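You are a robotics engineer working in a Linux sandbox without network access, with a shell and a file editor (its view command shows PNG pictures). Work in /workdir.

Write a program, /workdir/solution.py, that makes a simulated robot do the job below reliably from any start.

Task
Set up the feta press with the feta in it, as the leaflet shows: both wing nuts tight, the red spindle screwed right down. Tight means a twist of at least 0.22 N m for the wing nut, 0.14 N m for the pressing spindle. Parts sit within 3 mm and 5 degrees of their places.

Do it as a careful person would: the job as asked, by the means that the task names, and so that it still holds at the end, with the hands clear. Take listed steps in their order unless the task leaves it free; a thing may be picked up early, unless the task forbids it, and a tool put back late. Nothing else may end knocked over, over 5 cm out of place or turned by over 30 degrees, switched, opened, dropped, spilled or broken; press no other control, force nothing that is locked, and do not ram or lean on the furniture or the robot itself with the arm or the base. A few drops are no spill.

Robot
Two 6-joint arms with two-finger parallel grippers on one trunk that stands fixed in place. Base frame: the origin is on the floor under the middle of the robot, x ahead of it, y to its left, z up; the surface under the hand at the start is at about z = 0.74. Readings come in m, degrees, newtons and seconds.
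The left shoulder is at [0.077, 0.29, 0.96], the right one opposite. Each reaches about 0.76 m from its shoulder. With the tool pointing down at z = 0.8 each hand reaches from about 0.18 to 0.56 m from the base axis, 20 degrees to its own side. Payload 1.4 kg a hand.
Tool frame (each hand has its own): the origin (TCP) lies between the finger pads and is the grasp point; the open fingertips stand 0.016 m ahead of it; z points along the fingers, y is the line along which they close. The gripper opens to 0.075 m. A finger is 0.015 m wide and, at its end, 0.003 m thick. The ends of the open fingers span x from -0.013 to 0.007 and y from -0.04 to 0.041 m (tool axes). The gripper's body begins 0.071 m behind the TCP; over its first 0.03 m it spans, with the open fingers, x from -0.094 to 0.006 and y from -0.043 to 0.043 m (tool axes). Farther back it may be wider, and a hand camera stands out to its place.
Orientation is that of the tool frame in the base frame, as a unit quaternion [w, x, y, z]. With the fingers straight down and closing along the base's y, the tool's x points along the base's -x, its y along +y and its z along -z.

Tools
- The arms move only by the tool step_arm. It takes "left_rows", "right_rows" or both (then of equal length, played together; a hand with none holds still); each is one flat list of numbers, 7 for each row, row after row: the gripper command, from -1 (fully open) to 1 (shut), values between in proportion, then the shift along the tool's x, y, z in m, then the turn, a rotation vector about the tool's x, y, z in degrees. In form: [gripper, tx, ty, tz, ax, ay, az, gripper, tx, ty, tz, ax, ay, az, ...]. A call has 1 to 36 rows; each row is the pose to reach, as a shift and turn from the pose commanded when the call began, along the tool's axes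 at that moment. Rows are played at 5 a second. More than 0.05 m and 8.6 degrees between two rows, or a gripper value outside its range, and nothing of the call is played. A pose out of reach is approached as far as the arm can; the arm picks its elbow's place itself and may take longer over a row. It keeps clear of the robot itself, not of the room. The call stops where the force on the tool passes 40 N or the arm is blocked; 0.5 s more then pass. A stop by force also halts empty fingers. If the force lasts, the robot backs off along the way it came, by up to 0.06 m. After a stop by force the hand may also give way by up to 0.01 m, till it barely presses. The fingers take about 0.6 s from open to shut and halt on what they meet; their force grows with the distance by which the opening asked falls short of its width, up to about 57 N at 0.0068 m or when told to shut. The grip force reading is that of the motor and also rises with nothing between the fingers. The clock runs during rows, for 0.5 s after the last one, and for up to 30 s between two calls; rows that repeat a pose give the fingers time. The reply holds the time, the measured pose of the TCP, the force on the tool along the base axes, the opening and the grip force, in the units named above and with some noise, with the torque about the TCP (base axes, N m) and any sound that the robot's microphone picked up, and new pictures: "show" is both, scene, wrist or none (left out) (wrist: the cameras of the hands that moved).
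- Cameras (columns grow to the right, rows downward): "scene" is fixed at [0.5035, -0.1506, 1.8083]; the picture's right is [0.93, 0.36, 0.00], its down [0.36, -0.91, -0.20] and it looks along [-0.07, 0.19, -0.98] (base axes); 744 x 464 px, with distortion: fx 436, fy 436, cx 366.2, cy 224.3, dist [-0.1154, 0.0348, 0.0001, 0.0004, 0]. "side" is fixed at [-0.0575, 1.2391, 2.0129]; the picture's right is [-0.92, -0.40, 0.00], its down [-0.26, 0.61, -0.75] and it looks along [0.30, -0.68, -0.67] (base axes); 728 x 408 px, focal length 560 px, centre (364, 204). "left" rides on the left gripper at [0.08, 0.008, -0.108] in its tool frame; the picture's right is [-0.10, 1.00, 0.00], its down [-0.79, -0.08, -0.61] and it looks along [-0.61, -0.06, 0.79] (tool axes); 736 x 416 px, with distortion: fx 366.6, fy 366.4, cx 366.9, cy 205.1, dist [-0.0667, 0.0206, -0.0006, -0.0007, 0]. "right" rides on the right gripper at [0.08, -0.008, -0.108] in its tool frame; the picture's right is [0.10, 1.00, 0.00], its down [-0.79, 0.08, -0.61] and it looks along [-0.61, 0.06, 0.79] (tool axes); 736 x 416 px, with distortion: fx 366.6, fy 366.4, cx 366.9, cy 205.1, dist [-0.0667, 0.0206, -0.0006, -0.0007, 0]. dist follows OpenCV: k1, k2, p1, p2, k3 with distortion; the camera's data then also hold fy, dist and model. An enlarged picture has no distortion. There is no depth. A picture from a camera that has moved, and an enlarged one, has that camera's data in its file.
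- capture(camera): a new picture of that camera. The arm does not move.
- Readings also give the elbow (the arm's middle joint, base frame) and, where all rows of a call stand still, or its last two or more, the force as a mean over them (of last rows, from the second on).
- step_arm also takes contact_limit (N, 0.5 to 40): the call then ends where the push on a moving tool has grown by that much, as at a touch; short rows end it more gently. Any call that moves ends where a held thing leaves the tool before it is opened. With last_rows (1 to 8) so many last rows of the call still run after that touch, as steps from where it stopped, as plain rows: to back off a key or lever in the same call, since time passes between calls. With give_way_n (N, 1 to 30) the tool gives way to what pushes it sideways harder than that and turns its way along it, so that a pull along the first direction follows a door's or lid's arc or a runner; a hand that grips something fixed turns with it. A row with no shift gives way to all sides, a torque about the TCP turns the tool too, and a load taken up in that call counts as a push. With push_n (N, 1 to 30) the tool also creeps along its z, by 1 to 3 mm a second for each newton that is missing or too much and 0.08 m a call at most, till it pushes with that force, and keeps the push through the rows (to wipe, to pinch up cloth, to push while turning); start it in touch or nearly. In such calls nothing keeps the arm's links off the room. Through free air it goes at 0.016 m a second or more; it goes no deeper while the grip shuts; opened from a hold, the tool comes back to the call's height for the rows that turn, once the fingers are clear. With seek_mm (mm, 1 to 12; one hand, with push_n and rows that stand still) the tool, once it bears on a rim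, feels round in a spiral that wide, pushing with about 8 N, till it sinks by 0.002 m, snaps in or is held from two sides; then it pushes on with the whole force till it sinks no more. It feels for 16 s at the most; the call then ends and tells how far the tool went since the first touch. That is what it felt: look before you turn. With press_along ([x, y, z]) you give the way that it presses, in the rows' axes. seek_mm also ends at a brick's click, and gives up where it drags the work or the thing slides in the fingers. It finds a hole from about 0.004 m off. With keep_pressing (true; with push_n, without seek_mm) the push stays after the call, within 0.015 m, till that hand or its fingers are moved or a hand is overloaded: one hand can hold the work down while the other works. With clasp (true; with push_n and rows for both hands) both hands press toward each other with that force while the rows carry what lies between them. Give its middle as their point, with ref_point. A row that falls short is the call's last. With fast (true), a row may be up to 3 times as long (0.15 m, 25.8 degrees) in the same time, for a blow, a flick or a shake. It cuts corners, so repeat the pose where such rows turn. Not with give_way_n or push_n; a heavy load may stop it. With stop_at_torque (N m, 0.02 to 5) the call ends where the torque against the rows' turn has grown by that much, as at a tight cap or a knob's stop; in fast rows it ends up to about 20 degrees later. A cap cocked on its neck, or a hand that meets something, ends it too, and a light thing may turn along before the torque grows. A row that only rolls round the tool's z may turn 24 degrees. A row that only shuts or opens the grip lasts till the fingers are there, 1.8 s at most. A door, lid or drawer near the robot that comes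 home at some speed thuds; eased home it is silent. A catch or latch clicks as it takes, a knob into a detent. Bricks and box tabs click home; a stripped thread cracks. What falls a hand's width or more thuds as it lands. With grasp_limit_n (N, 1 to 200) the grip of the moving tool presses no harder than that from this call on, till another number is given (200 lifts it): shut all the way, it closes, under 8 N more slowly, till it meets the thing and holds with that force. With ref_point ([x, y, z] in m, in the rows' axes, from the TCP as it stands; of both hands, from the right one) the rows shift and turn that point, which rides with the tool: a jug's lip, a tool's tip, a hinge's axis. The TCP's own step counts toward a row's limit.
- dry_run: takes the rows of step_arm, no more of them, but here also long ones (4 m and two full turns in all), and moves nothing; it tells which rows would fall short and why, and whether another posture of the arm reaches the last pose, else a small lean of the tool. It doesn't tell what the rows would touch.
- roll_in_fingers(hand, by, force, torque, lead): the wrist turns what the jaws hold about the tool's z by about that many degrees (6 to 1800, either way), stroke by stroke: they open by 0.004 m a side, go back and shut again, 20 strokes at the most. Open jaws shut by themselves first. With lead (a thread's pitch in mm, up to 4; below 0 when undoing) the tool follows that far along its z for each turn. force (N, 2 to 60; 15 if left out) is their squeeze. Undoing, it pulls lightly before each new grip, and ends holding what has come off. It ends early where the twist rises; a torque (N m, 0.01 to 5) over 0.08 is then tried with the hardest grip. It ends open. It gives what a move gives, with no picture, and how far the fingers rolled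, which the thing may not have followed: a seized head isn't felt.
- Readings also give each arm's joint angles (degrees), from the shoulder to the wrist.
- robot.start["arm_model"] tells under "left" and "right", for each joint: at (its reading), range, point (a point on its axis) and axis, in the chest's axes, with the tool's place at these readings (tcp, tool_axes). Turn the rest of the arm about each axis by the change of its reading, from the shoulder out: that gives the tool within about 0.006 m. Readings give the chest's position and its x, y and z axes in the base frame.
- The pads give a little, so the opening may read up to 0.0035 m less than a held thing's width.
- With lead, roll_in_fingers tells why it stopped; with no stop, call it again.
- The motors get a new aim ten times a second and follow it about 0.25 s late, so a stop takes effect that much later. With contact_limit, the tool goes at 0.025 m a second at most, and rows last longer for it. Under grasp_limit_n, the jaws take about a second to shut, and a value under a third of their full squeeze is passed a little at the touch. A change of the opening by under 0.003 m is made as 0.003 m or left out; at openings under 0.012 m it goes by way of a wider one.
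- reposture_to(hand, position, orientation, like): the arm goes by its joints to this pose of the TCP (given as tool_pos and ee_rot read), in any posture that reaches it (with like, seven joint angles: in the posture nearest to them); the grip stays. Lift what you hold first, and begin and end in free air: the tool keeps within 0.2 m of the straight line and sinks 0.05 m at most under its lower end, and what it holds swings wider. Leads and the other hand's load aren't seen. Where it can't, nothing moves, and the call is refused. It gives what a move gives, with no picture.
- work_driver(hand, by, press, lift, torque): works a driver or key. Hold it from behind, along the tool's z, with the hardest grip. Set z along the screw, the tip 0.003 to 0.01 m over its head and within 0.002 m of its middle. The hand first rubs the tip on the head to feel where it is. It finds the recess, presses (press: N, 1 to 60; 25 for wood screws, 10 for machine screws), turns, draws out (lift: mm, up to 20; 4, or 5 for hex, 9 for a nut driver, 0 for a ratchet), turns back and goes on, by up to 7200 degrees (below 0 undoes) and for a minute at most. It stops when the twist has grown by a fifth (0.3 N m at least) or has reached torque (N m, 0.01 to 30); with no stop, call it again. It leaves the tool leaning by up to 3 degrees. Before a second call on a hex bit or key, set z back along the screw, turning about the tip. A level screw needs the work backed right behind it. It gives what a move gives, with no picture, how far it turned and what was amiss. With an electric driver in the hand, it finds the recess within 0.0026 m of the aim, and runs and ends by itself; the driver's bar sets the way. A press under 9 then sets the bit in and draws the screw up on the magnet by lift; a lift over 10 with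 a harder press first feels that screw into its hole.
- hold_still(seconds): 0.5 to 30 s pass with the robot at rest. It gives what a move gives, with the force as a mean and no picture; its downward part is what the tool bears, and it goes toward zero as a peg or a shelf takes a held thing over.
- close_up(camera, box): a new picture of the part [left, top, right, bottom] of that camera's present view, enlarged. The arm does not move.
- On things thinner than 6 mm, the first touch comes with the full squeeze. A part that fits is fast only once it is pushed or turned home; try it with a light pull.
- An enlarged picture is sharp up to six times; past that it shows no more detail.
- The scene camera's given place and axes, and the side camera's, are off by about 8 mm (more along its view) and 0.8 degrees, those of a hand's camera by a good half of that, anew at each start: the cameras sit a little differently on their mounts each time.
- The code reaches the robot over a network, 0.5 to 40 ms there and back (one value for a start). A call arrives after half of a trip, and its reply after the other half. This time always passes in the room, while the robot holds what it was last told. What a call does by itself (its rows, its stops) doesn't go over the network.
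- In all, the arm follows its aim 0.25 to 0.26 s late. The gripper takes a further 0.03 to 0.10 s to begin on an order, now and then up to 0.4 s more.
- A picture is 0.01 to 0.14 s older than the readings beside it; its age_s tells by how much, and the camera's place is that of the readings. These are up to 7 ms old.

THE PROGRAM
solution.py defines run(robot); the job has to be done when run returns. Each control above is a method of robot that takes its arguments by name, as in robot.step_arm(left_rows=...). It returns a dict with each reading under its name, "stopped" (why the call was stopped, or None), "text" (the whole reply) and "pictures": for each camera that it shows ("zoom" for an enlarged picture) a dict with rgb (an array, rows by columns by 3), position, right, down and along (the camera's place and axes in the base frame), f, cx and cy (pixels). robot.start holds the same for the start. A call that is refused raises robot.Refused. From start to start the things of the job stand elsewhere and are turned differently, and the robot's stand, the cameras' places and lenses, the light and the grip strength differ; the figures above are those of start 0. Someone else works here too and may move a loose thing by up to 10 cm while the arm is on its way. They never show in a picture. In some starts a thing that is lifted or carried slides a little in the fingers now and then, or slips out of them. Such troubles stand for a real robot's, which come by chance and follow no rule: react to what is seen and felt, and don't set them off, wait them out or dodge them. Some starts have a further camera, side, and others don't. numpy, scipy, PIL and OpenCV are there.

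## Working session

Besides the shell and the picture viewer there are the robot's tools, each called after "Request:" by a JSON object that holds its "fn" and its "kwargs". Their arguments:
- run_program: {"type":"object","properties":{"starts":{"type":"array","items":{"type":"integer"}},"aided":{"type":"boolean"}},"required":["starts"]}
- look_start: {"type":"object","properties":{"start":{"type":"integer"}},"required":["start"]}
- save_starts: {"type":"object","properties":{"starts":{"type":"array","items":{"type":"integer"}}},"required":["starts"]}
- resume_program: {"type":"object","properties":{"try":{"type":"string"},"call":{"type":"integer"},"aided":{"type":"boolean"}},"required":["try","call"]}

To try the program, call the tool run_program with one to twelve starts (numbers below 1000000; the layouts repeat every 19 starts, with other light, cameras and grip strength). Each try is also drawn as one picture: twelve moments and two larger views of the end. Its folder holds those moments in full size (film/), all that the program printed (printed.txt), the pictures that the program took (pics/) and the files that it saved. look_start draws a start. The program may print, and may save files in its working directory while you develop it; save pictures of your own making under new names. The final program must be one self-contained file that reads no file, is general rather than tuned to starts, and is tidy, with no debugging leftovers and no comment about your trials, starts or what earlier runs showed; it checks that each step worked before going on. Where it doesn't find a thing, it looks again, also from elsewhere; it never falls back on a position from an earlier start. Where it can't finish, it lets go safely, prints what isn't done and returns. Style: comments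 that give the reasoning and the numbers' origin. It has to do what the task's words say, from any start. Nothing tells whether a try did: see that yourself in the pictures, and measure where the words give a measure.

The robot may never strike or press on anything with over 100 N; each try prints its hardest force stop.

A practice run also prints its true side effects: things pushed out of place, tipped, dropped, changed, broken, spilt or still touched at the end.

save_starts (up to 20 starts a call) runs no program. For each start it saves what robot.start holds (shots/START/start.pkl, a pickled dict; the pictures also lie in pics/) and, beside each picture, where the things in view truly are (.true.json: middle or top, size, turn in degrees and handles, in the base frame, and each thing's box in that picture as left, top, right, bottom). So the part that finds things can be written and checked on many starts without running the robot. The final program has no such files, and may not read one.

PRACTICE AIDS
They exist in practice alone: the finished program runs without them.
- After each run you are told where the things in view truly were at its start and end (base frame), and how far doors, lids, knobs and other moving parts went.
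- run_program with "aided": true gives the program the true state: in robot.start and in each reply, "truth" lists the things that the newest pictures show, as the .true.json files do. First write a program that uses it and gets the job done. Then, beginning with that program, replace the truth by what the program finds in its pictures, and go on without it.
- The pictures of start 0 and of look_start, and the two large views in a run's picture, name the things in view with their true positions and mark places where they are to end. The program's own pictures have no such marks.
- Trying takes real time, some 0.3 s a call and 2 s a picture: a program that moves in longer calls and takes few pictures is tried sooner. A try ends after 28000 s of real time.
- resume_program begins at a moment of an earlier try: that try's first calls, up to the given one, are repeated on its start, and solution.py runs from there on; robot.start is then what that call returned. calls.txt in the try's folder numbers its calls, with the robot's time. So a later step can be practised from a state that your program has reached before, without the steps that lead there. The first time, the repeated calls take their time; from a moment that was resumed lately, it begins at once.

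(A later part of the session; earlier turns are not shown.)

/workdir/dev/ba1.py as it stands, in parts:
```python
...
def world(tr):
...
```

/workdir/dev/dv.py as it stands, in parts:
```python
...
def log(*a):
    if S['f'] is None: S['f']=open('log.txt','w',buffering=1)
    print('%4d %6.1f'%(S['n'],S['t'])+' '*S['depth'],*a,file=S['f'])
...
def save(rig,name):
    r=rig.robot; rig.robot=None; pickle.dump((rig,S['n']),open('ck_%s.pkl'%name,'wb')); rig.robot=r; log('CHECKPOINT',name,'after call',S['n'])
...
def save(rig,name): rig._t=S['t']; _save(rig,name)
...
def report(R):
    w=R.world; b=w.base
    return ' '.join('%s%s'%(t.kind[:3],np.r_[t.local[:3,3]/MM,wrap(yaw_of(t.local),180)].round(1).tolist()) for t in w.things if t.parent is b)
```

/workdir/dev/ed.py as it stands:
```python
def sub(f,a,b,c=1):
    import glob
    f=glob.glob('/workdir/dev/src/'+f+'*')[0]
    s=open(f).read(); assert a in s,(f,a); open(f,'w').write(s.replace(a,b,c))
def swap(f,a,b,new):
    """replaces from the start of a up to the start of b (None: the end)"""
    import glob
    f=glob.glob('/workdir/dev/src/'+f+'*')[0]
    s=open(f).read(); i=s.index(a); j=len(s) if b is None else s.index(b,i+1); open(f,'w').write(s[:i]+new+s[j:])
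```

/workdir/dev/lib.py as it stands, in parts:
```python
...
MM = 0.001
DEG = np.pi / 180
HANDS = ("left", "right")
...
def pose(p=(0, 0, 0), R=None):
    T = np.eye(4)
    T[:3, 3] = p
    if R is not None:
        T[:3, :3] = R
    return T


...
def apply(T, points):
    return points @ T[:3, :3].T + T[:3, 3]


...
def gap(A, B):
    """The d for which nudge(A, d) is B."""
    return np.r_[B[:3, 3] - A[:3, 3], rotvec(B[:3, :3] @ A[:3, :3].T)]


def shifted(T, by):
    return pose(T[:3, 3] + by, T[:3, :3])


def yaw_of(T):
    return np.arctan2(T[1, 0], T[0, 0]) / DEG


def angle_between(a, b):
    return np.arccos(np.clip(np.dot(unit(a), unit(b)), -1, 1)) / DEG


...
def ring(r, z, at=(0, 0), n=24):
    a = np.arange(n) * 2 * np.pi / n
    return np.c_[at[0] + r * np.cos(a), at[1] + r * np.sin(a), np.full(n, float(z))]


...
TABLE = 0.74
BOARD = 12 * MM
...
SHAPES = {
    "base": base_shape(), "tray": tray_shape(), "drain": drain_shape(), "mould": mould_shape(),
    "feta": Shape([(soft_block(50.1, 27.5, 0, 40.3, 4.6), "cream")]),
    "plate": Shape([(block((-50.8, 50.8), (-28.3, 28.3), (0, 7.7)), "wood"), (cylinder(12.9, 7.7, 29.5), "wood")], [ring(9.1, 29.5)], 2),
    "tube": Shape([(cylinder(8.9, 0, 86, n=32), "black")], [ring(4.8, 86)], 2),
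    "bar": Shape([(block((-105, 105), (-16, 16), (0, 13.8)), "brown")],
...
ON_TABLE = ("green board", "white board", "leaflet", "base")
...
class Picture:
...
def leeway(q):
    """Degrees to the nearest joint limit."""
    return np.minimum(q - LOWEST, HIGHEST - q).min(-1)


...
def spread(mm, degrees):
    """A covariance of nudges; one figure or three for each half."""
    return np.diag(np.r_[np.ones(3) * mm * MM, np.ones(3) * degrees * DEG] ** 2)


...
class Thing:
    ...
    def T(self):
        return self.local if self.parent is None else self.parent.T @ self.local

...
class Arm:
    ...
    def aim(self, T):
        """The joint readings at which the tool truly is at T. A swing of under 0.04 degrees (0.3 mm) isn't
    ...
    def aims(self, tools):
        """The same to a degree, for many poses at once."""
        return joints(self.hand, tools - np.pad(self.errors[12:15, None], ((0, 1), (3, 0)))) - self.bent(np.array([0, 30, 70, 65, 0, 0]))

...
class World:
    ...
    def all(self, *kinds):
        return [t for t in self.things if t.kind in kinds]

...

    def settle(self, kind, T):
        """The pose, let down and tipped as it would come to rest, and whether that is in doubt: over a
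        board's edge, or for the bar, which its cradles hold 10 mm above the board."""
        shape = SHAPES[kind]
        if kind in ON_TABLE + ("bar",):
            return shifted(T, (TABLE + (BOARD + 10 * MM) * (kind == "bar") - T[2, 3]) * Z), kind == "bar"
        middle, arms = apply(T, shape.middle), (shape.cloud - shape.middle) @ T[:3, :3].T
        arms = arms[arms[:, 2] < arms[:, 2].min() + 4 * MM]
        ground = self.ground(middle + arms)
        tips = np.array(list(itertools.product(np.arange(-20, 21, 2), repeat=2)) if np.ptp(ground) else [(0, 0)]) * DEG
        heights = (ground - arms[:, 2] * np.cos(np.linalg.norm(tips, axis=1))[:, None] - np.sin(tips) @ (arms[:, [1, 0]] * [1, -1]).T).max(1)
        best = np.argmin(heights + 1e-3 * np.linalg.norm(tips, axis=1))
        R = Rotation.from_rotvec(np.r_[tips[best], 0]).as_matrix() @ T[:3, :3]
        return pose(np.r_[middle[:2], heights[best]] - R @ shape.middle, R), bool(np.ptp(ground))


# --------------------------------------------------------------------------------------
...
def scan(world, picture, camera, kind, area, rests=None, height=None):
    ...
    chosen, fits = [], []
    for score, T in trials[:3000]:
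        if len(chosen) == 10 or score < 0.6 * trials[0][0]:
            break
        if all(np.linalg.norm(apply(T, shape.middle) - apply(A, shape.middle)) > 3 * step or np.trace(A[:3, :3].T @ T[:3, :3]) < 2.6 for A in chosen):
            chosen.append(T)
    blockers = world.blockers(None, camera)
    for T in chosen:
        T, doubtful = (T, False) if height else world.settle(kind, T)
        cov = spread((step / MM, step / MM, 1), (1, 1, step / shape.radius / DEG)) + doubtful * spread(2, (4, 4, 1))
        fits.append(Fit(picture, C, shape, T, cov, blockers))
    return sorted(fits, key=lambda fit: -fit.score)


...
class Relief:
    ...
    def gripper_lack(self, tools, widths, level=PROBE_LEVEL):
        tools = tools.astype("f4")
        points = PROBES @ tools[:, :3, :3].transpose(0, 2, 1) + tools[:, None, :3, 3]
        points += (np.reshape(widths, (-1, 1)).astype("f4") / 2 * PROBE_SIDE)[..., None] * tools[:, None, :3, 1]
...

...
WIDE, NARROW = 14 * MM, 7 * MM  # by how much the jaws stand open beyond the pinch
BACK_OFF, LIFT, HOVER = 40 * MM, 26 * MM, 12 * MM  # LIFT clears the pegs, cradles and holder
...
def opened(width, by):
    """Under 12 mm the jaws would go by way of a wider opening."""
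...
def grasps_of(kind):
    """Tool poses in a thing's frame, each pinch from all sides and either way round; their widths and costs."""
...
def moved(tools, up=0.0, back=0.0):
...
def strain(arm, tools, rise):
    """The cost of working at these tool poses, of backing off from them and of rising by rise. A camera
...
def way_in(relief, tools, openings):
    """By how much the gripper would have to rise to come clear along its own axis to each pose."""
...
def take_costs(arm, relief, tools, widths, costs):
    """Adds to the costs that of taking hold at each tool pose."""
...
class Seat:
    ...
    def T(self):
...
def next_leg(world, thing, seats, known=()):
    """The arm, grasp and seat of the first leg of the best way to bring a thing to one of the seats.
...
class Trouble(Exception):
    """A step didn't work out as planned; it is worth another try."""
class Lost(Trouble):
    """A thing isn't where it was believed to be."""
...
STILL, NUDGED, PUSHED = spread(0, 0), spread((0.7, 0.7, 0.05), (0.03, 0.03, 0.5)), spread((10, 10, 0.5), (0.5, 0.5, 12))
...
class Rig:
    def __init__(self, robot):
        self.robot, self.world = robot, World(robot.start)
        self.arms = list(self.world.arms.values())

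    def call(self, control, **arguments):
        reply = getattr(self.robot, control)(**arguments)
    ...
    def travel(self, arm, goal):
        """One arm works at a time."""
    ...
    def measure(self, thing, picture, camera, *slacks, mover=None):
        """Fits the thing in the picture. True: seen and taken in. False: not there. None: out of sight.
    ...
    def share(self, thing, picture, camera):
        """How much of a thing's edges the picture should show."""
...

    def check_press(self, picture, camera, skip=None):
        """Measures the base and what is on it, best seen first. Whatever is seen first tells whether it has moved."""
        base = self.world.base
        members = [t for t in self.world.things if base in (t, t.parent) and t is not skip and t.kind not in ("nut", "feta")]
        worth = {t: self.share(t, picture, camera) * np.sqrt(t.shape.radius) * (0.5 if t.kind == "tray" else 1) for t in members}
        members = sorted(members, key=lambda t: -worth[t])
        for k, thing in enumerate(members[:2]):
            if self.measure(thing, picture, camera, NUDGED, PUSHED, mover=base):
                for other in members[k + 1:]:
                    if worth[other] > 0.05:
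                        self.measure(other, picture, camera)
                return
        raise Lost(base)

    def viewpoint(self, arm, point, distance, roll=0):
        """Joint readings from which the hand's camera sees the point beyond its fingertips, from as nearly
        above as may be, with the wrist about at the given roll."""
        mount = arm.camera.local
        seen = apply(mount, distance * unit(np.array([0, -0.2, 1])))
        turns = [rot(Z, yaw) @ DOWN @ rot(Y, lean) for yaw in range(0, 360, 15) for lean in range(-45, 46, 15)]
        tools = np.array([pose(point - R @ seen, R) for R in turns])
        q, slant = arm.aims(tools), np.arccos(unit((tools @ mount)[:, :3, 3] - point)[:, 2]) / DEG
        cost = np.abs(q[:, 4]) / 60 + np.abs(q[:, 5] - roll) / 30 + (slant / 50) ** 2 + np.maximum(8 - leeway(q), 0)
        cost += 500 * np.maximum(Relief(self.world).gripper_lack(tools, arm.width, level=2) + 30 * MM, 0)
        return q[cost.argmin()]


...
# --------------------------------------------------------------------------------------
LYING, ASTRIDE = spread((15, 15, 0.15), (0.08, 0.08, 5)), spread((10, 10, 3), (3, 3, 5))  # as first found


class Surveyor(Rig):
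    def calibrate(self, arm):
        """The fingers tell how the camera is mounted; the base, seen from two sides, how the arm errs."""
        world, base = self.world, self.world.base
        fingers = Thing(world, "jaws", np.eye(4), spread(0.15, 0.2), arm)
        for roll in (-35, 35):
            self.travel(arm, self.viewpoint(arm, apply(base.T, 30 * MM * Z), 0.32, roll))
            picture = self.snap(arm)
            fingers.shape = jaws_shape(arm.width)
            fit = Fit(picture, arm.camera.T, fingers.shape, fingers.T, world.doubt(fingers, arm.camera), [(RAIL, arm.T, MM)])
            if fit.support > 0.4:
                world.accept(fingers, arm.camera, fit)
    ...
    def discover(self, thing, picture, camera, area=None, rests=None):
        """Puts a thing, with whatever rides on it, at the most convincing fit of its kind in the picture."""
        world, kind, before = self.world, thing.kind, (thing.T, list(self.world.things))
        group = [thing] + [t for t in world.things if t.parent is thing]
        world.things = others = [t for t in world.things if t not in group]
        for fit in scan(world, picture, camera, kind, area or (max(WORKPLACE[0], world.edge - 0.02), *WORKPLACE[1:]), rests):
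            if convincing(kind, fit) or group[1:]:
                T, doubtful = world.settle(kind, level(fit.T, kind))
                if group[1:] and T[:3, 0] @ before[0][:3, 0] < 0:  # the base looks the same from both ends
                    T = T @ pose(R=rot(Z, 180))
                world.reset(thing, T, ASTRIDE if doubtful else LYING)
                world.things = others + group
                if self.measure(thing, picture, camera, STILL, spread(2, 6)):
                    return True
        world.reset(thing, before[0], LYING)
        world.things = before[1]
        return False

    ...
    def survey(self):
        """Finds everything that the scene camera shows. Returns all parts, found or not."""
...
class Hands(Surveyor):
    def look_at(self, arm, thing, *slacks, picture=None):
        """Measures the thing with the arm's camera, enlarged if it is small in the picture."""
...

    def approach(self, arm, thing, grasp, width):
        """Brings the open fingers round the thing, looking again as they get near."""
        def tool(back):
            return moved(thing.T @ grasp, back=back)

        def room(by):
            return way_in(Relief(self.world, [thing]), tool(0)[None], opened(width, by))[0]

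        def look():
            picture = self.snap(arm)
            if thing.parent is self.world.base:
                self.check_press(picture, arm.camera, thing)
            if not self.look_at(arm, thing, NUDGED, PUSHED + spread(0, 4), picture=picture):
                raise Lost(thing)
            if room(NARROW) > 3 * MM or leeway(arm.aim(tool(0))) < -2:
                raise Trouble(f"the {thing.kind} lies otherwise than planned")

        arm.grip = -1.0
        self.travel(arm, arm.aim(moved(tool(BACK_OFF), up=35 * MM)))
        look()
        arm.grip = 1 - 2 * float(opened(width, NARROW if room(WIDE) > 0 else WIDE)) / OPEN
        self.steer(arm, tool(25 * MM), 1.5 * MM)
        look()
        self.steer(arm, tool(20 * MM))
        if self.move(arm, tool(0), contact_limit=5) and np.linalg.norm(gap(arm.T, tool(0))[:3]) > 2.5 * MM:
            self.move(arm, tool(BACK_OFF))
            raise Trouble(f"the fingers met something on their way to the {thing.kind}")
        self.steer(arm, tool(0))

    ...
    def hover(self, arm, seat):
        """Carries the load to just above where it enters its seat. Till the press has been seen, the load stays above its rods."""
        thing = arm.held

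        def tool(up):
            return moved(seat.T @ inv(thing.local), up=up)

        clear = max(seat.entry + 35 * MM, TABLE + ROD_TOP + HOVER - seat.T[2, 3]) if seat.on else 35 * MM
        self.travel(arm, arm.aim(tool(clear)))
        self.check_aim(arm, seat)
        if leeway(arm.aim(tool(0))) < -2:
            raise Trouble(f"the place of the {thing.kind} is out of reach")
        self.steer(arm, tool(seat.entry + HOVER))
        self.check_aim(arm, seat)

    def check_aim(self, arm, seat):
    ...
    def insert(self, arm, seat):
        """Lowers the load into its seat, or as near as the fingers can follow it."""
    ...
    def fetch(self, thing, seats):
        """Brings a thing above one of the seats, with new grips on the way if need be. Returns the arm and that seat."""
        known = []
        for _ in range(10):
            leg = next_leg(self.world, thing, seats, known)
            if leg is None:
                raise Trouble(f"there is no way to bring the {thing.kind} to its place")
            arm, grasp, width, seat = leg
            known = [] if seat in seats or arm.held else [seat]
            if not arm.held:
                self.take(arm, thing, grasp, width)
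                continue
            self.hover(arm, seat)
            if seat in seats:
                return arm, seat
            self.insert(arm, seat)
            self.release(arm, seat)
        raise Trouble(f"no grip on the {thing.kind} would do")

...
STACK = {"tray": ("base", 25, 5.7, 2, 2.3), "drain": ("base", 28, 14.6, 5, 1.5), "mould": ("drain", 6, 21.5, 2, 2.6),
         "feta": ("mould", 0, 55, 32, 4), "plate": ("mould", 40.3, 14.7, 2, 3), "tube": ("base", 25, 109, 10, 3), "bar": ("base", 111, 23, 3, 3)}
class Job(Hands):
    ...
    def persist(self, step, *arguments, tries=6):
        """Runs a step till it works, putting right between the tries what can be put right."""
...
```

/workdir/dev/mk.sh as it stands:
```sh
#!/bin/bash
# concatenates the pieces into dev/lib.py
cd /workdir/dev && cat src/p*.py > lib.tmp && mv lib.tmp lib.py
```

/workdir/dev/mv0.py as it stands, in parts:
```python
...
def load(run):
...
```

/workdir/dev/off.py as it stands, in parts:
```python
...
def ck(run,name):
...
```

```bash
cd /workdir; dev/lg 019_start15 0 30 200 | tail -50; dev/lg 019_start8 118 150 200; ls runs/019_start8/ov | tail -30
```

```text
 16 31.3 >> calibrate right
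 16 31.3 route rows 23 cpu 0.0
 17 36.7 step l 23 p [87.4 563.7 999.9] q [81 6 94 80 0 1] w75.0 g0 F [-0.16, -0.64, -0.71] M [-0.01, 0.0, -0.03] 
 17 36.7 route rows 32 cpu 0.0
 18 43.6 step r 32 p [363.1 67.5 928.2] q [51 45 53 68 6 -23] w75.0 g0 F [-1.39, -1.46, -0.33] M [-0.05, 0.01, -0.01] 
 19 43.6 see base right f366 True [0.81 0.97 n639] d [10. -16.7 0.8 -0.8 0.2 0.2]
 19 43.6 see drain right f366 True [0.75 0.97 n632] d [0.1 0. 1.1 0.2 0. -0.]
 19 43.6 route rows 11 cpu 0.0
 20 46.7 step r 11 p [294.2 105.6 930.9] q [58 42 57 68 -7 27] w75.0 g0 F [1.12, 0.82, 0.11] M [0.05, 0.0, -0.01] 
 21 46.7 see base right f366 True [0.82 0.99 n705] d [0.7 0.1 0.8 0.1 -0.5 0.2]
 21 46.7 see bar right f366 True [0.73 0.65 n228] d [0.2 0.1 0.2 0. -1.4 -0.]
 21 46.7 CHECKPOINT calibrated after call 21
 21 46.7 >> stack tray 
 21 46.7 !! stack there is no way to bring the tray to its place
 21 46.7 >> recover 
 21 46.7 >> stack tray 
 21 46.7 !! stack there is no way to bring the tray to its place
 21 46.7 >> recover 
 21 46.7 >> stack tray 
 21 46.7 !! stack there is no way to bring the tray to its place
 21 46.7 >> recover 
 21 46.7 >> stack tray 
 21 46.7 !! stack there is no way to bring the tray to its place
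 21 46.7 >> recover 
 21 46.7 >> stack tray 
 21 46.7 !! stack there is no way to bring the tray to its place
 21 46.7 >> recover 
 21 46.7 >> stack tray 
 21 46.7 !! stack there is no way to bring the tray to its place
 21 46.7 Traceback (most recent call last):
 File "solution.py", line 11, in run
 for t,side in zip(of(k),(-1,1) if k=='tube' else (0,)): R.persist(R.stack,t,side)
 ~~~~~~~~~^^^^^^^^^^^^^^^^
 File "/workdir/dev/lib.py", line 1690, in persist
 raise trouble
 File "/workdir/dev/lib.py", line 1687, in persist
 return step(*arguments)
 File "/workdir/dev/dv.py", line 24, in new
 def new(*a,**k): return f(old,*a,**k)
 ~^^^^^^^^^^^^
 File "/workdir/dev/dv.py", line 67, in f
 try: return old(s,*a,**k)
 ~~~^^^^^^^^^^
 File "/workdir/dev/lib.py", line 1695, in stack
 arm, seat = self.fetch(thing, self.seats_for(thing, side))
 ~~~~~~~~~~^^^^^^^^^^^^^^^^^^^^^^^^^^^^^^^^^^^^
 File "/workdir/dev/lib.py", line 1629, in fetch
 raise Trouble(f"there is no way to bring the {thing.kind} to its place")
lib.Trouble: there is no way to bring the tray to its place

 118 167.2 step l 3 p [387. 226.3 860.4] q [-7 26 100 54 -1 -34] w65.5 g26 F [0.0, -0.7, -0.3] M [0.03, 0.0, -0.02] 
 119 168.1 step l 2 p [389.2 224.7 857.4] q [-7 27 100 54 -1 -34] w65.5 g27 F [0.7, 0.7, -0.9] M [0.0, 0.01, -0.01] 
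 119 168.1 steer miss [0.3 0.2 -1. 0.2 0. -0.1]
 120 168.1 see drain left f366 True [0.83 1.00 n313] [0.83 1.00 n314] d [-0.5 -1.7 -0.4 -0.2 0.1 -0.2]
 120 168.1 see mould left f366 True [0.82 0.90 n354] [0.82 0.90 n354] d [-0.1 -0.1 0. -0.1 0. -0.]
 120 168.1 >> insert left 
 121 169.5 step l 2 p [389.5 223.7 849.3] q [-7 28 101 52 -1 -34] w65.5 g26 F [-1.2, 0.3, 0.2] M [-0.03, 0.05, 0.0] 
 122 170.4 step l 2 p [389.4 223.7 849.2] q [-7 28 101 52 -1 -34] w65.5 g26 F [-0.5, -0.2, 0.4] M [0.03, 0.0, 0.0] 
 123 171.3 step l 2 p [389.3 223.7 849.2] q [-7 28 101 52 -1 -34] w65.5 g26 F [-0.5, -0.6, -1.1] M [0.0, 0.05, -0.05] 
 124 172.3 step l 2 p [387.8 223.7 847.7] q [-7 28 102 52 -2 -34] w65.5 g26 F [-0.1, 1.0, -0.6] M [-0.06, 0.03, 0.01] 
 124 172.3 steer miss [-1. 0. -1.7 -0. 0.2 -0.2]
 125 174.0 step l 2 {'contact_limit': 4} p [388.3 223.4 824.8] q [-7 30 104 47 -2 -34] w65.5 g26 F [0.4, 0.2, 2.1] M [0.01, -0.19, 0.01] 
 125 174.0 >> release left 
 126 175.2 step l 1 p [388.1 222.7 824.9] q [-7 30 104 47 -2 -34] w72.5 g0 F [-0.55, 0.07, 0.89] M [0.01, 0.01, -0.02] 
 127 176.1 step l 2 p [387.6 222.8 861.4] q [-7 26 100 54 -2 -34] w72.5 g0 F [0.6, 0.2, -0.9] M [-0.02, -0.03, 0.01] 
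 128 176.1 see drain left f366 True [0.80 0.93 n307] [0.80 0.91 n307] d [0.3 -0.4 -0.3 -0.1 0. -0.]
 128 176.1 see base left f366 True [0.79 1.00 n183] d [-0.4 -0.3 0.9 -0.1 0.1 0.1]
 128 176.1 see feta left f366 True [0.78 0.94 n62] d [-0.5 -0.7 0.4 -0.1 0.1 0.]
 128 176.1 see mould left f366 True [0.81 0.84 n346] [0.81 0.84 n346] d [-0.6 -0.1 -0.1 -0. -0.3 -0.1]
 128 176.1 CHECKPOINT mould after call 128
 128 176.1 >> stack feta 
 128 176.1 leg feta left grasp [2.8 0. 43.6] z [-0.26, 0.0, -0.97] y [-0.0, -1.0, -0.0] direct cpu 0.1
 128 176.1 >> take left feta 
 128 176.1 route rows 21 cpu 0.0
 129 181.4 step l 21 p [442.6 38.9 875.5] q [-33 40 73 51 -2 -1] w72.5 g0 F [-0.7, -0.3, 0.6] M [0.02, 0.03, 0.01] 
 130 181.4 see bar left f366 True [0.73 0.64 n393] d [-1.7 -1.1 -0. -0.7 2.7 -0.3]
 130 181.4 see feta left f366 True [0.87 1.00 n80] [0.87 1.00 n80] d [-0.1 0.3 0.1 0. 0. 0.2]
 131 182.8 step l 3 p [446.9 39.3 820.] q [-33 44 79 41 -2 0] w68.4 g0 F [0.8, -0.2, -0.6] M [-0.01, 0.04, 0.01] 
 131 182.8 steer miss [1.2 -0.4 0.2 -0.2 0. -0.2]
 132 182.8 see bar left f366 True [0.74 0.66 n281] d [-1.3 -1.4 0.7 -0.2 1.2 -0.3]
 132 182.8 see feta left f366 True [0.85 1.00 n103] [0.85 1.00 n103] d [-0.7 -0.2 -0.2 -0.2 -0.1 0.2]
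 133 184.0 step l 2 p [445.7 40. 814.4] q [-33 45 80 40 -2 0] w68.4 g0 F [0.5, 0.5, 1.1] M [0.03, 0.01, 0.0] 
 134 184.9 step l 2 p [445.1 39.2 813.1] q [-33 45 80 40 -1 0] w68.4 g0 F [-0.7, -0.4, -0.3] M [0.0, 0.05, -0.07] 
 135 185.9 step l 2 p [447.6 38.2 816.1] q [-33 45 80 40 -1 0] w68.4 g0 F [-0.6, -0.6, 0.6] M [0.0, -0.01, -0.02] 
 136 186.8 step l 2 p [445.2 39.7 813.4] q [-33 45 80 40 -1 0] w68.4 g0 F [0.3, 0.1, -1.0] M [0.03, 0.01, -0.01] 
 136 186.8 steer miss [-0.9 0.7 -1.6 0.1 0. 0.1]
 137 188.3 step l 2 {'contact_limit': 5} p [449.3 37.1 798.] q [-33 47 80 38 -1 0] w68.4 g0 F [-1.4, 1.0, -0.6] M [0.02, 0.04, -0.01] 
 138 189.2 step l 2 p [450.2 36.5 795.9] q [-33 47 79 38 -1 -1] w68.4 g0 F [-1.3, 0.9, -0.7] M [0.02, -0.03, 0.03] 
 138 189.2 steer miss [-0.2 0.3 0.3 -0. -0. 0.1]
 139 190.9 step l 1 {'grasp_limit_n': 5} p [450.9 35.5 795.6] q [-33 48 79 38 -2 -1] w54.0 g8 F [-0.45, 0.25, 1.46] M [0.06, 0.0, 0.05] 
 140 191.8 step l 2 p [449.8 36. 816.2] q [-33 46 77 42 -2 0] w54.0 g8 F [0.4, 0.2, -3.4] M [-0.01, 0.03, -0.02] 
 141 191.8 see feta left f366 True [0.78 1.00 n108] [0.78 1.00 n108] d [1. -0.8 -1.1 -0.9 -1.1 -0.]
 141 191.8 leg feta left grasp [2.2 0. 44.6] z [-0.23, -0.0, -0.97] y [0.0, -1.0, 0.0] direct cpu 0.0
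 141 191.8 >> hover left 
 141 191.8 route rows 11 cpu 0.0
 142 194.8 step l 11 p [386.8 221.6 930.6] q [-11 12 102 56 6 -37] w54.0 g8 F [1.15, 0.11, -2.44] M [-0.06, -0.02, 0.02] 
 143 194.8 see base out of sight
 143 194.8 see tray out of sight
 143 194.8 !! hover the base isn't where it was
 143 194.8 !! stack the base isn't where it was
 143 194.8 >> recover 
 143 194.8 >> find_again base
 143 194.8 route rows 10 cpu 0.0
 144 197.4 step l 10 p [404.6 415.9 951.9] q [21 29 74 76 0 -10] w54.0 g8 F [-1.79, -0.42, -2.59] M [0.03, 0.02, 0.02] 
 File "solution.py", line 11, in run
 for t,side in zip(of(k),(-1,1) if k=='tube' else (0,)): R.persist(R.stack,t,side)
 ~~~~~~~~~^^^^^^^^^^^^^^^^
 File "/workdir/dev/lib.py", line 1690, in persist
 raise trouble
 File "/workdir/dev/lib.py", line 1687, in persist
 return step(*arguments)
 File "/workdir/dev/dv.py", line 24, in new
 def new(*a,**k): return f(old,*a,**k)
 ~^^^^^^^^^^^^
 File "/workdir/dev/dv.py", line 67, in f
 try: return old(s,*a,**k)
 ~~~^^^^^^^^^^
 File "/workdir/dev/lib.py", line 1695, in stack
 arm, seat = self.fetch(thing, self.seats_for(thing, side))
 ~~~~~~~~~~^^^^^^^^^^^^^^^^^^^^^^^^^^^^^^^^^^^^
 File "/workdir/dev/lib.py", line 1635, in fetch
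 self.hover(arm, seat)
 ~~~~~~~~~~^^^^^^^^^^^
 File "/workdir/dev/dv.py", line 24, in new
 def new(*a,**k): return f(old,*a,**k)
 ~^^^^^^^^^^^^
 File "/workdir/dev/dv.py", line 67, in f
 try: return old(s,*a,**k)
 ~~~^^^^^^^^^^
 File "/workdir/dev/lib.py", line 1560, in hover
 self.check_aim(arm, seat)
 ~~~~~~~~~~~~~~^^^^^^^^^^^
 File "/workdir/dev/lib.py", line 1569, in check_aim
 self.check_press(picture, arm.camera)
 ~~~~~~~~~~~~~~~~^^^^^^^^^^^^^^^^^^^^^
 File "/workdir/dev/lib.py", line 1319, in check_press
 raise Lost(base)
lib.Lost: the base isn't where it was

0048_tray.jpg
0050_drain.jpg
0054_drain.jpg
0061_drain.jpg
0063_drain.jpg
0068_drain.jpg
0074_drain.jpg
0077_drain.jpg
0080_drain.jpg
0086_drain.jpg
0089_base.jpg
0089_drain.jpg
0092_base.jpg
0092_drain.jpg
0097_base.jpg
0097_drain.jpg
0100_base.jpg
0100_drain.jpg
0103_mould.jpg
0107_mould.jpg
0115_mould.jpg
0117_drain.jpg
0117_mould.jpg
0120_drain.jpg
0120_mould.jpg
0128_drain.jpg
0128_mould.jpg
0130_feta.jpg
0132_feta.jpg
0141_feta.jpg
```

```bash
cd /workdir; dev/lg 019_start8 144 160 170 | grep -v "^ *File\|^ *[~^]" | head -40; ls -la --time-style=full-iso runs/019_start8/pics/*.png | awk '{print $7,$9}' | sed 's/runs.*pics.//' | awk 'NR%8==1' | cut -c1-8,19- | tr '\n' ' '; python3 dev/mont.py /tmp/m.png 2 0.8 runs/019_start8/pics/143_left.png runs/019_start8/pics/128_left.png 2>&1 || ls runs/019_start8/pics | sed -n 80,140p
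```

```text
 144 197.4 step l 10 p [404.6 415.9 951.9] q [21 29 74 76 0 -10] w54.0 g8 F [-1.79, -0.42, -2.59] M [0.03, 0.02, 0.02] 
 154 197.4 see bar scene f1226 True [0.70 0.66 n497] [0.71 0.62 n497] d [-1.9 0.6 -0.2 0.1 0.3 0.7]
 154 197.4 see plate scene f1226 True [0.74 0.94 n338] [0.74 0.94 n338] d [0.2 -0.1 -1.1 0.1 -0.2 0.]
 154 197.4 see tube scene f1226 True [0.84 1.00 n153] [0.84 1.00 n152] d [-0.1 -0. 0.1 0. 0.1 0.7]
 154 197.4 see tube scene f1226 True [0.85 0.97 n152] [0.85 0.97 n152] d [-0.1 0. 0.1 0. 0.1 -0.3]
 154 197.4 see spindle scene f1226 True [0.69 0.99 n283] [0.70 1.00 n283] d [-0. -0. 0. -0. 0. 0.]
 154 197.4 see nut scene f1226 True [0.49 0.88 n179] [0.71 0.97 n179] d [2. 0.7 -0.1 -0.1 0. 4.8]
 154 197.4 see nut scene f1226 True [0.65 0.92 n205] [0.76 0.93 n205] d [3.1 1.9 -0.1 -0. 0.1 4.8]
 154 197.4 see base scene f1226 True [0.78 0.98 n760] [0.78 0.98 n767] d [0.6 0.1 0.1 0. -0. 0.]
 154 197.4 >> stack feta 
 154 197.4 leg feta left grasp [2.2 0. 44.6] z [-0.23, -0.0, -0.97] y [0.0, -1.0, 0.0] direct cpu 0.0
 154 197.4 >> hover left 
 154 197.4 route rows 10 cpu 0.0
 155 202.9 step l 10 p [379.1 220.4 931.7] q [-12 11 103 56 6 -37] w54.0 g8 F [0.66, -0.65, -2.61] M [0.01, -0.02, 0.02] 
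 156 202.9 see base out of sight
 156 202.9 see mould out of sight
 156 202.9 !! hover the base isn't where it was
 156 202.9 !! stack the base isn't where it was
 156 202.9 >> recover 
 156 202.9 >> find_again base
 156 202.9 route rows 10 cpu 0.0
 157 205.5 step l 10 p [410.2 415.1 953.9] q [20 30 72 76 1 -10] w54.0 g8 F [-1.59, -0.19, -2.87] M [0.05, 0.01, -0.01] 
 for t,side in zip(of(k),(-1,1) if k=='tube' else (0,)): R.persist(R.stack,t,side)
 raise trouble
 return step(*arguments)
 def new(*a,**k): return f(old,*a,**k)
 try: return old(s,*a,**k)
 arm, seat = self.fetch(thing, self.seats_for(thing, side))
 self.hover(arm, seat)
 def new(*a,**k): return f(old,*a,**k)
 try: return old(s,*a,**k)
 self.check_aim(arm, seat)
 self.check_press(picture, arm.camera)
 raise Lost(base)
lib.Lost: the base isn't where it was

00:00:00 000_left.png 00:00:00 008_zoom.png 00:00:00 023_right.png 00:00:00 057_left.png 00:00:00 088_zoom.png 00:00:00 117_left.png 00:00:00 151_left.png 00:00:00 171_zoom.png 00:00:00 181_zoom.png 00:00:00 189_zoom.png 00:00:00 199_zoom.png 00:00:00 209_zoom.png 00:00:00 219_scene.png 00:00:00 227_zoom.png [ WARN:0@0.008] global loadsave.cpp:275 findDecoder imread_('runs/019_start8/pics/143_left.png'): can't open/read file: check file path/integrity
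[ WARN:0@0.008] global loadsave.cpp:275 findDecoder imread_('runs/019_start8/pics/128_left.png'): can't open/read file: check file path/integrity
Traceback (most recent call last):
  File "/workdir/dev/mont.py", line 5, in <module>
    H=max(i.shape[0] for i in ims);W=max(i.shape[1] for i in ims)
  File "/workdir/dev/mont.py", line 5, in <genexpr>
    H=max(i.shape[0] for i in ims);W=max(i.shape[1] for i in ims)
          ^^^^^^^
AttributeError: 'NoneType' object has no attribute 'shape'
114_left.png
117_left.json
117_left.png
118_zoom.json
118_zoom.png
121_left.json
121_left.png
125_left.json
125_left.png
134_left.json
134_left.png
136_left.json
136_left.png
139_left.json
139_left.png
148_left.json
148_left.png
151_left.json
151_left.png
153_left.json
153_left.png
163_left.json
163_left.png
165_left.json
165_left.png
167_scene.json
167_scene.png
168_zoom.json
168_zoom.png
169_zoom.json
169_zoom.png
170_zoom.json
170_zoom.png
171_zoom.json
171_zoom.png
172_zoom.json
172_zoom.png
173_zoom.json
173_zoom.png
174_zoom.json
174_zoom.png
175_zoom.json
175_zoom.png
176_zoom.json
176_zoom.png
178_left.json
178_left.png
180_scene.json
180_scene.png
181_zoom.json
181_zoom.png
182_zoom.json
182_zoom.png
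183_zoom.json
183_zoom.png
184_zoom.json
184_zoom.png
185_zoom.json
185_zoom.png
186_zoom.json
186_zoom.png
```

```bash
cd /workdir; sed -n 140,146p runs/019_start8/calls.txt | cut -c1-120; python3 dev/mont.py /tmp/m.png 2 0.8 runs/019_start8/pics/165_left.png runs/019_start8/pics/148_left.png; cat > dev/x6.py <<'EOF'
from off import *
R=ck('019_start15','calibrated'); w=R.world
print([(t.kind,(t.T[:3,3]/MM).round().tolist(),round(yaw_of(t.T))) for t in w.things], w.edge)
t=w.all('tray')[0]; g,wd,c=grasps_of('tray'); rel=Relief(w,[t])
for a in R.arms:
    tc=take_costs(a,rel,t.T@g,wd,c.copy()); st=strain(a,t.T@g,LIFT)
    print(a.hand,np.isfinite(tc).sum(),np.isfinite(st).sum())
    for i in np.flatnonzero(np.isfinite(st)): print(g[i][:3,3]/MM,angle_between((t.T@g[i])[:3,2],-Z).round(),st[i].round(1),way_in(rel,(t.T@g[i])[None],opened(wd[i],NARROW))/MM)
EOF
cd dev; python3 x6.py
```

```text
140 191.8 s step_arm
141 191.9 s capture
142 194.8 s step_arm
143 194.8 s capture
144 197.4 s step_arm
145 197.4 s capture
146 197.5 s close_up
[('base', [386.0, 171.0, 740.0], 164), ('leaflet', [729.0, 240.0, 742.0], 2), ('green board', [401.0, -97.0, 740.0], 90), ('white board', [414.0, 454.0, 740.0], 95), ('bar', [519.0, -98.0, 763.0], 90), ('drain', [432.0, 395.0, 752.0], 79), ('mould', [296.0, 522.0, 754.0], 102), ('plate', [298.0, 7.0, 750.0], 31), ('tube', [357.0, 545.0, 752.0], 0), ('tube', [457.0, 553.0, 752.0], -1), ('spindle', [440.0, -167.0, 752.0], 30), ('tray', [554.0, 481.0, 743.0], 93), ('feta', [436.0, -47.0, 752.0], 90), ('nut', [278.0, -141.0, 760.0], -134), ('nut', [360.0, -166.0, 752.0], 89), ('cradle', [515.0, -97.0, 763.0], 89), ('peg', [357.0, 546.0, 752.0], 0), ('peg', [457.0, 554.0, 752.0], -1), ('holder', [436.0, -166.0, 752.0], 0)] 0.19000000000000009
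left 1 43
[-30.66  46.    17.  ] 62.0 4.0 [29.26]
[-29.07  46.    19.07] 47.0 2.2 [4.36]
[-27.    46.    20.66] 32.0 0.9 [4.29]
[-24.59  46.    21.66] 18.0 0.2 [3.69]
[-22.  46.  22.] 4.0 0.2 [17.06]
[-19.41  46.    21.66] 13.0 0.6 [3.43]
[-22.  46.  22.] 4.0 0.0 [2.77]
[-24.59  46.    21.66] 18.0 0.1 [3.92]
[-27.    46.    20.66] 32.0 0.4 [5.69]
[-8.66 46.   17.  ] 62.0 4.0 [38.24]
[-7.07 46.   19.07] 47.0 2.2 [3.55]
[-5.   46.   20.66] 32.0 0.9 [3.48]
[-2.59 46.   21.66] 18.0 0.2 [2.88]
[ 0. 46. 22.] 4.0 1.3 [17.58]
[ 2.59 46.   21.66] 13.0 1.2 [2.62]
[ 0. 46. 22.] 4.0 0.0 [1.95]
[-2.59 46.   21.66] 18.0 0.1 [3.11]
[-5.   46.   20.66] 32.0 0.4 [11.42]
[13.34 46.   17.  ] 62.0 4.0 [39.67]
[14.93 46.   19.07] 47.0 2.2 [2.74]
[17.   46.   20.66] 32.0 0.9 [2.67]
[19.41 46.   21.66] 18.0 0.2 [3.03]
[22. 46. 22.] 4.0 0.0 [1.14]
[19.41 46.   21.66] 18.0 0.1 [2.29]
[17.   46.   20.66] 32.0 0.4 [10.57]
[-68.6  -15.34  17.  ] 56.0 3.2 [36.93]
[-68.6  -16.93  19.07] 41.0 1.6 [10.6]
[-68.6  -19.    20.66] 26.0 0.6 [10.32]
[-68.6    8.66  17.  ] 56.0 3.2 [42.08]
[-68.6    7.07  19.07] 41.0 1.6 [9.]
[-68.6    5.    20.66] 26.0 0.6 [8.72]
[-68.6    2.59  21.66] 11.0 0.1 [7.91]
[-68.6   31.07  19.07] 41.0 1.6 [7.41]
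[-68.6   29.    20.66] 26.0 0.6 [7.13]
[-68.6   26.59  21.66] 11.0 0.1 [6.32]
[ 68.6  -15.34  17.  ] 56.0 3.2 [79.26]
[ 68.6  -16.93  19.07] 41.0 1.6 [34.22]
[ 68.6  -19.    20.66] 26.0 0.6 [22.78]
[68.6   8.66 17.  ] 56.0 3.2 [96.8]
[68.6   7.07 19.07] 41.0 1.6 [49.76]
[68.6   5.   20.66] 26.0 0.6 [3.66]
[68.6  31.07 19.07] 41.0 1.6 [66.94]
[68.6  29.   20.66] 26.0 0.6 [9.53]
right 0 0
```

View /tmp/m.png

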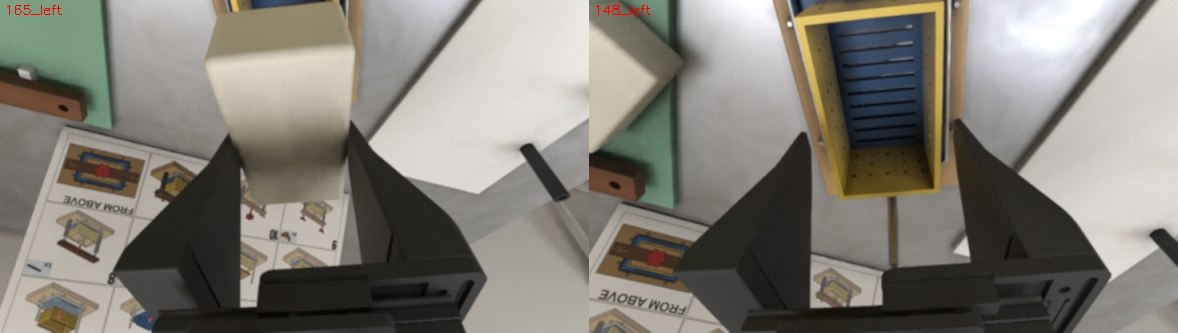

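```bash
cd /workdir/dev; cat > /tmp/e3.py <<'EOF'
from ed import *
swap('p40','    def settle(self',None,'''    def settle(self, kind, T):
        """The pose, let down and tipped as it would come to rest, and by how much that is in doubt: much
        where a board's edge decides it, or for the bar, which its cradles hold 10 mm above the board."""
        shape = SHAPES[kind]
        if kind in ON_TABLE + ("bar",):
            return shifted(T, (TABLE + (BOARD + 10 * MM) * (kind == "bar") - T[2, 3]) * Z), spread((0, 0, 4 * (kind == "bar")), 0)
        middle, arms = apply(T, shape.middle), (shape.cloud - shape.middle) @ T[:3, :3].T
        arms = arms[arms[:, 2] < arms[:, 2].min() + 4 * MM]
        ground = self.ground(middle + arms)
        tips = np.array(list(itertools.product(np.arange(-20, 21, 2), repeat=2)) if np.ptp(ground) else [(0, 0)]) * DEG
        heights = (ground - arms[:, 2] * np.cos(np.linalg.norm(tips, axis=1))[:, None] - np.sin(tips) @ (arms[:, [1, 0]] * [1, -1]).T).max(1)
        best = np.argmin(heights + 1e-3 * np.linalg.norm(tips, axis=1))
        R = Rotation.from_rotvec(np.r_[tips[best], 0]).as_matrix() @ T[:3, :3]
        doubtful = tips[best].any() or np.ptp(self.ground(middle + ring(8 * MM, 0, n=4)))
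        return pose(np.r_[middle[:2], heights[best]] - R @ shape.middle, R), spread((0, 0, 1.5), (3, 3, 0)) * bool(doubtful)
''')
sub('p50','''        T, doubtful = (T, False) if height else world.settle(kind, T)
        cov = spread((step / MM, step / MM, 1), (1, 1, step / shape.radius / DEG)) + doubtful * spread(2, (4, 4, 1))''','''        T, doubt = (T, 0) if height else world.settle(kind, T)
        cov = spread((step / MM, step / MM, 1), (1, 1, step / shape.radius / DEG)) + 2 * doubt''')
sub('p70','T, doubtful = world.settle','T, doubt = world.settle')
sub('p70','ASTRIDE if doubtful else LYING','LYING + doubt')
swap('p70','LYING, ASTRIDE =','\n\n\nclass Surveyor','LYING = spread((15, 15, 0.15), (0.08, 0.08, 5))  # a thing as first found')
sub('p70','''        self.arms = list(self.world.arms.values())
''','''        self.arms = list(self.world.arms.values())
        self.lenses = {hand: Picture(robot.start["pictures"][hand]) for hand in HANDS}
''')
swap('p70','    def check_press','    def viewpoint','''    def witnesses(self, picture, camera, skip=None):
        """The base and what is on it, each with how well the picture should show it, best first."""
        base = self.world.base
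        members = [t for t in self.world.things if base in (t, t.parent) and t is not skip and t.kind not in ("nut", "feta")]
        worth = [self.share(t, picture, camera) * np.sqrt(t.shape.radius / base.shape.radius) * (0.5 if t.kind == "tray" else 1) for t in members]
        return sorted(zip(worth, members), key=lambda pair: -pair[0])

    def check_press(self, picture, camera, skip=None):
        """Measures the base and what is on it. Whatever is seen first tells whether it has moved."""
        base, witnesses = self.world.base, self.witnesses(picture, camera, skip)
        for k, (worth, thing) in enumerate(witnesses[:2]):
            if worth > 0.1 and self.measure(thing, picture, camera, NUDGED, PUSHED, mover=base):
                for worth, other in witnesses[k + 1:]:
                    if worth > 0.07:
                        self.measure(other, picture, camera)
                return
        if witnesses[0][0] > 0.2:
            raise Lost(base)

    def lookout(self, arm, T):
        """A tool pose at the height of T and near it, from which the camera sees the press past the load."""
        now, relief, best = arm.T, Relief(self.world), (-np.inf, T)
        for aside in np.vstack([0 * Z, ring(0.06, 0, n=8), ring(0.12, 0, n=8)]):
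            arm.T = shifted(T, aside)  # for a moment, to see what would hide what
            lack = max(relief.gripper_lack(arm.T[None], arm.width, level=2)[0], relief.lack(apply(arm.held.T, arm.held.shape.cloud), 2))
            if leeway(arm.aims(arm.T)) > 0 and lack < 0:
                worth = min(self.witnesses(self.lenses[arm.hand], arm.camera)[0][0], 0.35) - np.linalg.norm(aside)
                best = max(best, (worth, arm.T), key=lambda pair: pair[0])
        arm.T = now
        return best[1]

''')
sub('p80','''        self.travel(arm, arm.aim(tool(clear)))
        self.check_aim(arm, seat)
        if leeway(arm.aim(tool(0))) < -2:
            raise Trouble(f"the place of the {thing.kind} is out of reach")
''','''        self.travel(arm, arm.aim(self.lookout(arm, tool(clear)) if seat.on else tool(clear)))
        self.check_aim(arm, seat)
        if leeway(arm.aim(tool(0))) < -2:
            raise Trouble(f"the place of the {thing.kind} is out of reach")
        if np.linalg.norm(gap(arm.T, tool(clear))[:2]) > 8 * MM:
            self.travel(arm, arm.aim(tool(clear)))
''')
sub('p80','''            if leg is None:
                raise''','''            if leg is None and not isinstance(thing.parent, Arm):
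                self.inspect(thing)
                leg = next_leg(self.world, thing, seats)
            if leg is None:
                raise''')
sub('p80','''    def approach(self''','''    def inspect(self, thing):
        """A close look, from the hand on its side."""
        arm = self.world.arms["left" if thing.T[1, 3] > 0 else "right"]
        self.travel(arm, self.viewpoint(arm, apply(thing.T, thing.shape.middle), 0.24))
        if not self.look_at(arm, thing, spread(2, 2), PUSHED + spread(4, 5)):
            raise Lost(thing)

    def approach(self''')
EOF
PYTHONPATH=. python3 /tmp/e3.py; ./mk.sh; cd ..; cat > solution.py <<'EOF'
import sys; sys.path.insert(0,'/workdir/dev')
from dv import *
def run(robot):
    R=Job(robot); w=R.world
    try:
        R.parts=parts=R.survey(); log([t.kind for t in parts if t not in w.things])
        for a in R.arms: R.persist(R.calibrate,a)
        save(R,'calibrated')
        of=lambda k:[t for t in parts if t.kind==k]
        for k in STACK:
            for t,side in zip(of(k),(-1,1) if k=='tube' else (0,)): R.persist(R.stack,t,side,tries=3)
            save(R,k)
    except Exception as e:
        log(traceback.format_exc()[-600:]); print(repr(e))
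    print(report(R))
EOF
sed -i 's/log(traceback.format_exc()\[-600:\]); print(repr(e))/log(repr(e) if isinstance(e,Trouble) else traceback.format_exc()[-900:]); print(repr(e))/' solution.py
```

```text
(no output)
```

Request:
{"fn": "run_program", "kwargs": {"starts": [8,15], "aided": true}}

```text
start 8: the program ran to its end; ended at 419 s after 315 calls; force stops 0; side effects: none; picture: runs/020_start8/film.png
truly, at the start (base frame, m): press base middle [0.385, 0.229, 0.807], turned -154.0 degrees; drip tray middle [0.508, 0.477, 0.761], turned -90.0 degrees; drain plate middle [0.386, 0.478, 0.766], turned -90.0 degrees; cheese mould middle [0.27, 0.422, 0.779], turned -105.0 degrees; feta block middle [0.45, 0.04, 0.772], turned 146.0 degrees; pressing plate middle [0.329, 0.044, 0.767], turned 105.0 degrees; cross bar middle [0.551, -0.053, 0.769], turned -92.0 degrees; spacer tube middle [0.347, 0.608, 0.795], turned -90.0 degrees; spacer tube middle [0.447, 0.608, 0.795], turned -90.0 degrees; wing nut middle [0.371, -0.045, 0.76], turned 23.0 degrees; wing nut middle [0.334, -0.145, 0.76], turned -159.0 degrees; pressing spindle middle [0.482, -0.148, 0.773], turned 96.0 degrees; red lead middle [0.556, -0.31, 0.743]; blue lead middle [0.556, -0.46, 0.743]; white prep board middle [0.397, 0.513, 0.753], turned -90.0 degrees; green prep board middle [0.431, -0.049, 0.757], turned -92.0 degrees
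truly, at the end (base frame, m): press base middle [0.385, 0.229, 0.807], turned -154.0 degrees; drip tray middle [0.386, 0.228, 0.773], turned -154.0 degrees; drain plate middle [0.385, 0.229, 0.782], turned 27.0 degrees; cheese mould middle [0.386, 0.228, 0.801], turned -153.0 degrees; feta block middle [0.384, 0.23, 0.794], turned -153.0 degrees; pressing plate middle [0.386, 0.229, 0.829], turned 27.0 degrees; cross bar middle [0.384, 0.229, 0.857], turned 27.0 degrees; spacer tube middle [0.463, 0.268, 0.807], turned -7.0 degrees; spacer tube middle [0.306, 0.19, 0.807], turned 20.0 degrees; wing nut middle [0.373, -0.044, 0.76], turned 23.0 degrees; wing nut middle [0.336, -0.144, 0.76], turned -159.0 degrees; pressing spindle middle [0.482, -0.148, 0.773], turned 96.0 degrees; green prep board middle [0.431, -0.049, 0.757], turned -92.0 degrees; white prep board middle [0.397, 0.513, 0.753], turned -90.0 degrees; feta press leaflet middle [0.726, 0.214, 0.873], turned -93.0 degrees
bar[1.5, 0.7, 110.8, 0.4] dra[0.1, -0.3, 28.0, -0.0] mou[0.4, -1.1, 34.6, 0.1] pla[0.7, -1.2, 73.0, -0.0] tub[-87.9, 0.0, 24.9, 90.0] tub[87.6, 0.3, 24.5, 60.0] tra[0.7, -0.9, 23.7, 0.0] fet[-0.0, 1.1, 34.2, 0.4]

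start 15: the program ran to its end; ended at 256 s after 175 calls; force stops 0; side effects: none; picture: runs/020_start15/film.png
truly, at the start (base frame, m): press base middle [0.392, 0.158, 0.807], turned 164.0 degrees; drip tray middle [0.562, 0.464, 0.761], turned -87.0 degrees; drain plate middle [0.437, 0.381, 0.766], turned -101.0 degrees; cheese mould middle [0.3, 0.508, 0.779], turned -78.0 degrees; feta block middle [0.443, -0.06, 0.772], turned -90.0 degrees; pressing plate middle [0.305, -0.006, 0.767], turned -149.0 degrees; cross bar middle [0.528, -0.11, 0.769], turned -90.0 degrees; spacer tube middle [0.361, 0.53, 0.795], turned -85.0 degrees; spacer tube middle [0.461, 0.539, 0.795], turned -85.0 degrees; wing nut middle [0.368, -0.179, 0.763], turned -90.0 degrees; wing nut middle [0.277, -0.147, 0.76], turned -134.0 degrees; pressing spindle middle [0.448, -0.18, 0.783], turned -90.0 degrees; green prep board middle [0.408, -0.109, 0.757], turned -90.0 degrees; white prep board middle [0.419, 0.44, 0.753], turned -85.0 degrees; feta press leaflet middle [0.734, 0.228, 0.873], turned -88.0 degrees
truly, at the end (base frame, m): press base middle [0.392, 0.158, 0.807], turned 164.0 degrees; drip tray middle [0.392, 0.159, 0.773], turned 164.0 degrees; drain plate middle [0.392, 0.158, 0.782], turned 164.0 degrees; cheese mould middle [0.393, 0.157, 0.801], turned 164.0 degrees; feta block middle [0.392, 0.156, 0.794], turned -15.0 degrees; pressing plate middle [0.305, -0.006, 0.767], turned -149.0 degrees; cross bar middle [0.528, -0.11, 0.769], turned -90.0 degrees; spacer tube middle [0.361, 0.53, 0.795], turned -85.0 degrees; spacer tube middle [0.461, 0.539, 0.795], turned -85.0 degrees; wing nut middle [0.368, -0.179, 0.763],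 turned -90.0 degrees; wing nut middle [0.275, -0.148, 0.76], turned -134.0 degrees; pressing spindle middle [0.448, -0.18, 0.783], turned -90.0 degrees; red plug middle [0.665, -0.398, 0.747], turned -90.0 degrees; blue plug middle [0.665, -0.472, 0.747], turned -90.0 degrees; red lead middle [0.556, -0.36, 0.743]; red plug middle [0.665, -0.322, 0.747], turned -90.0 degrees
Lost("the feta isn't where it was")
dra[-0.3, -0.1, 28.3, 0.0] mou[-0.9, 0.8, 34.5, 0.2] tra[0.4, -1.1, 23.7, 0.1]
```

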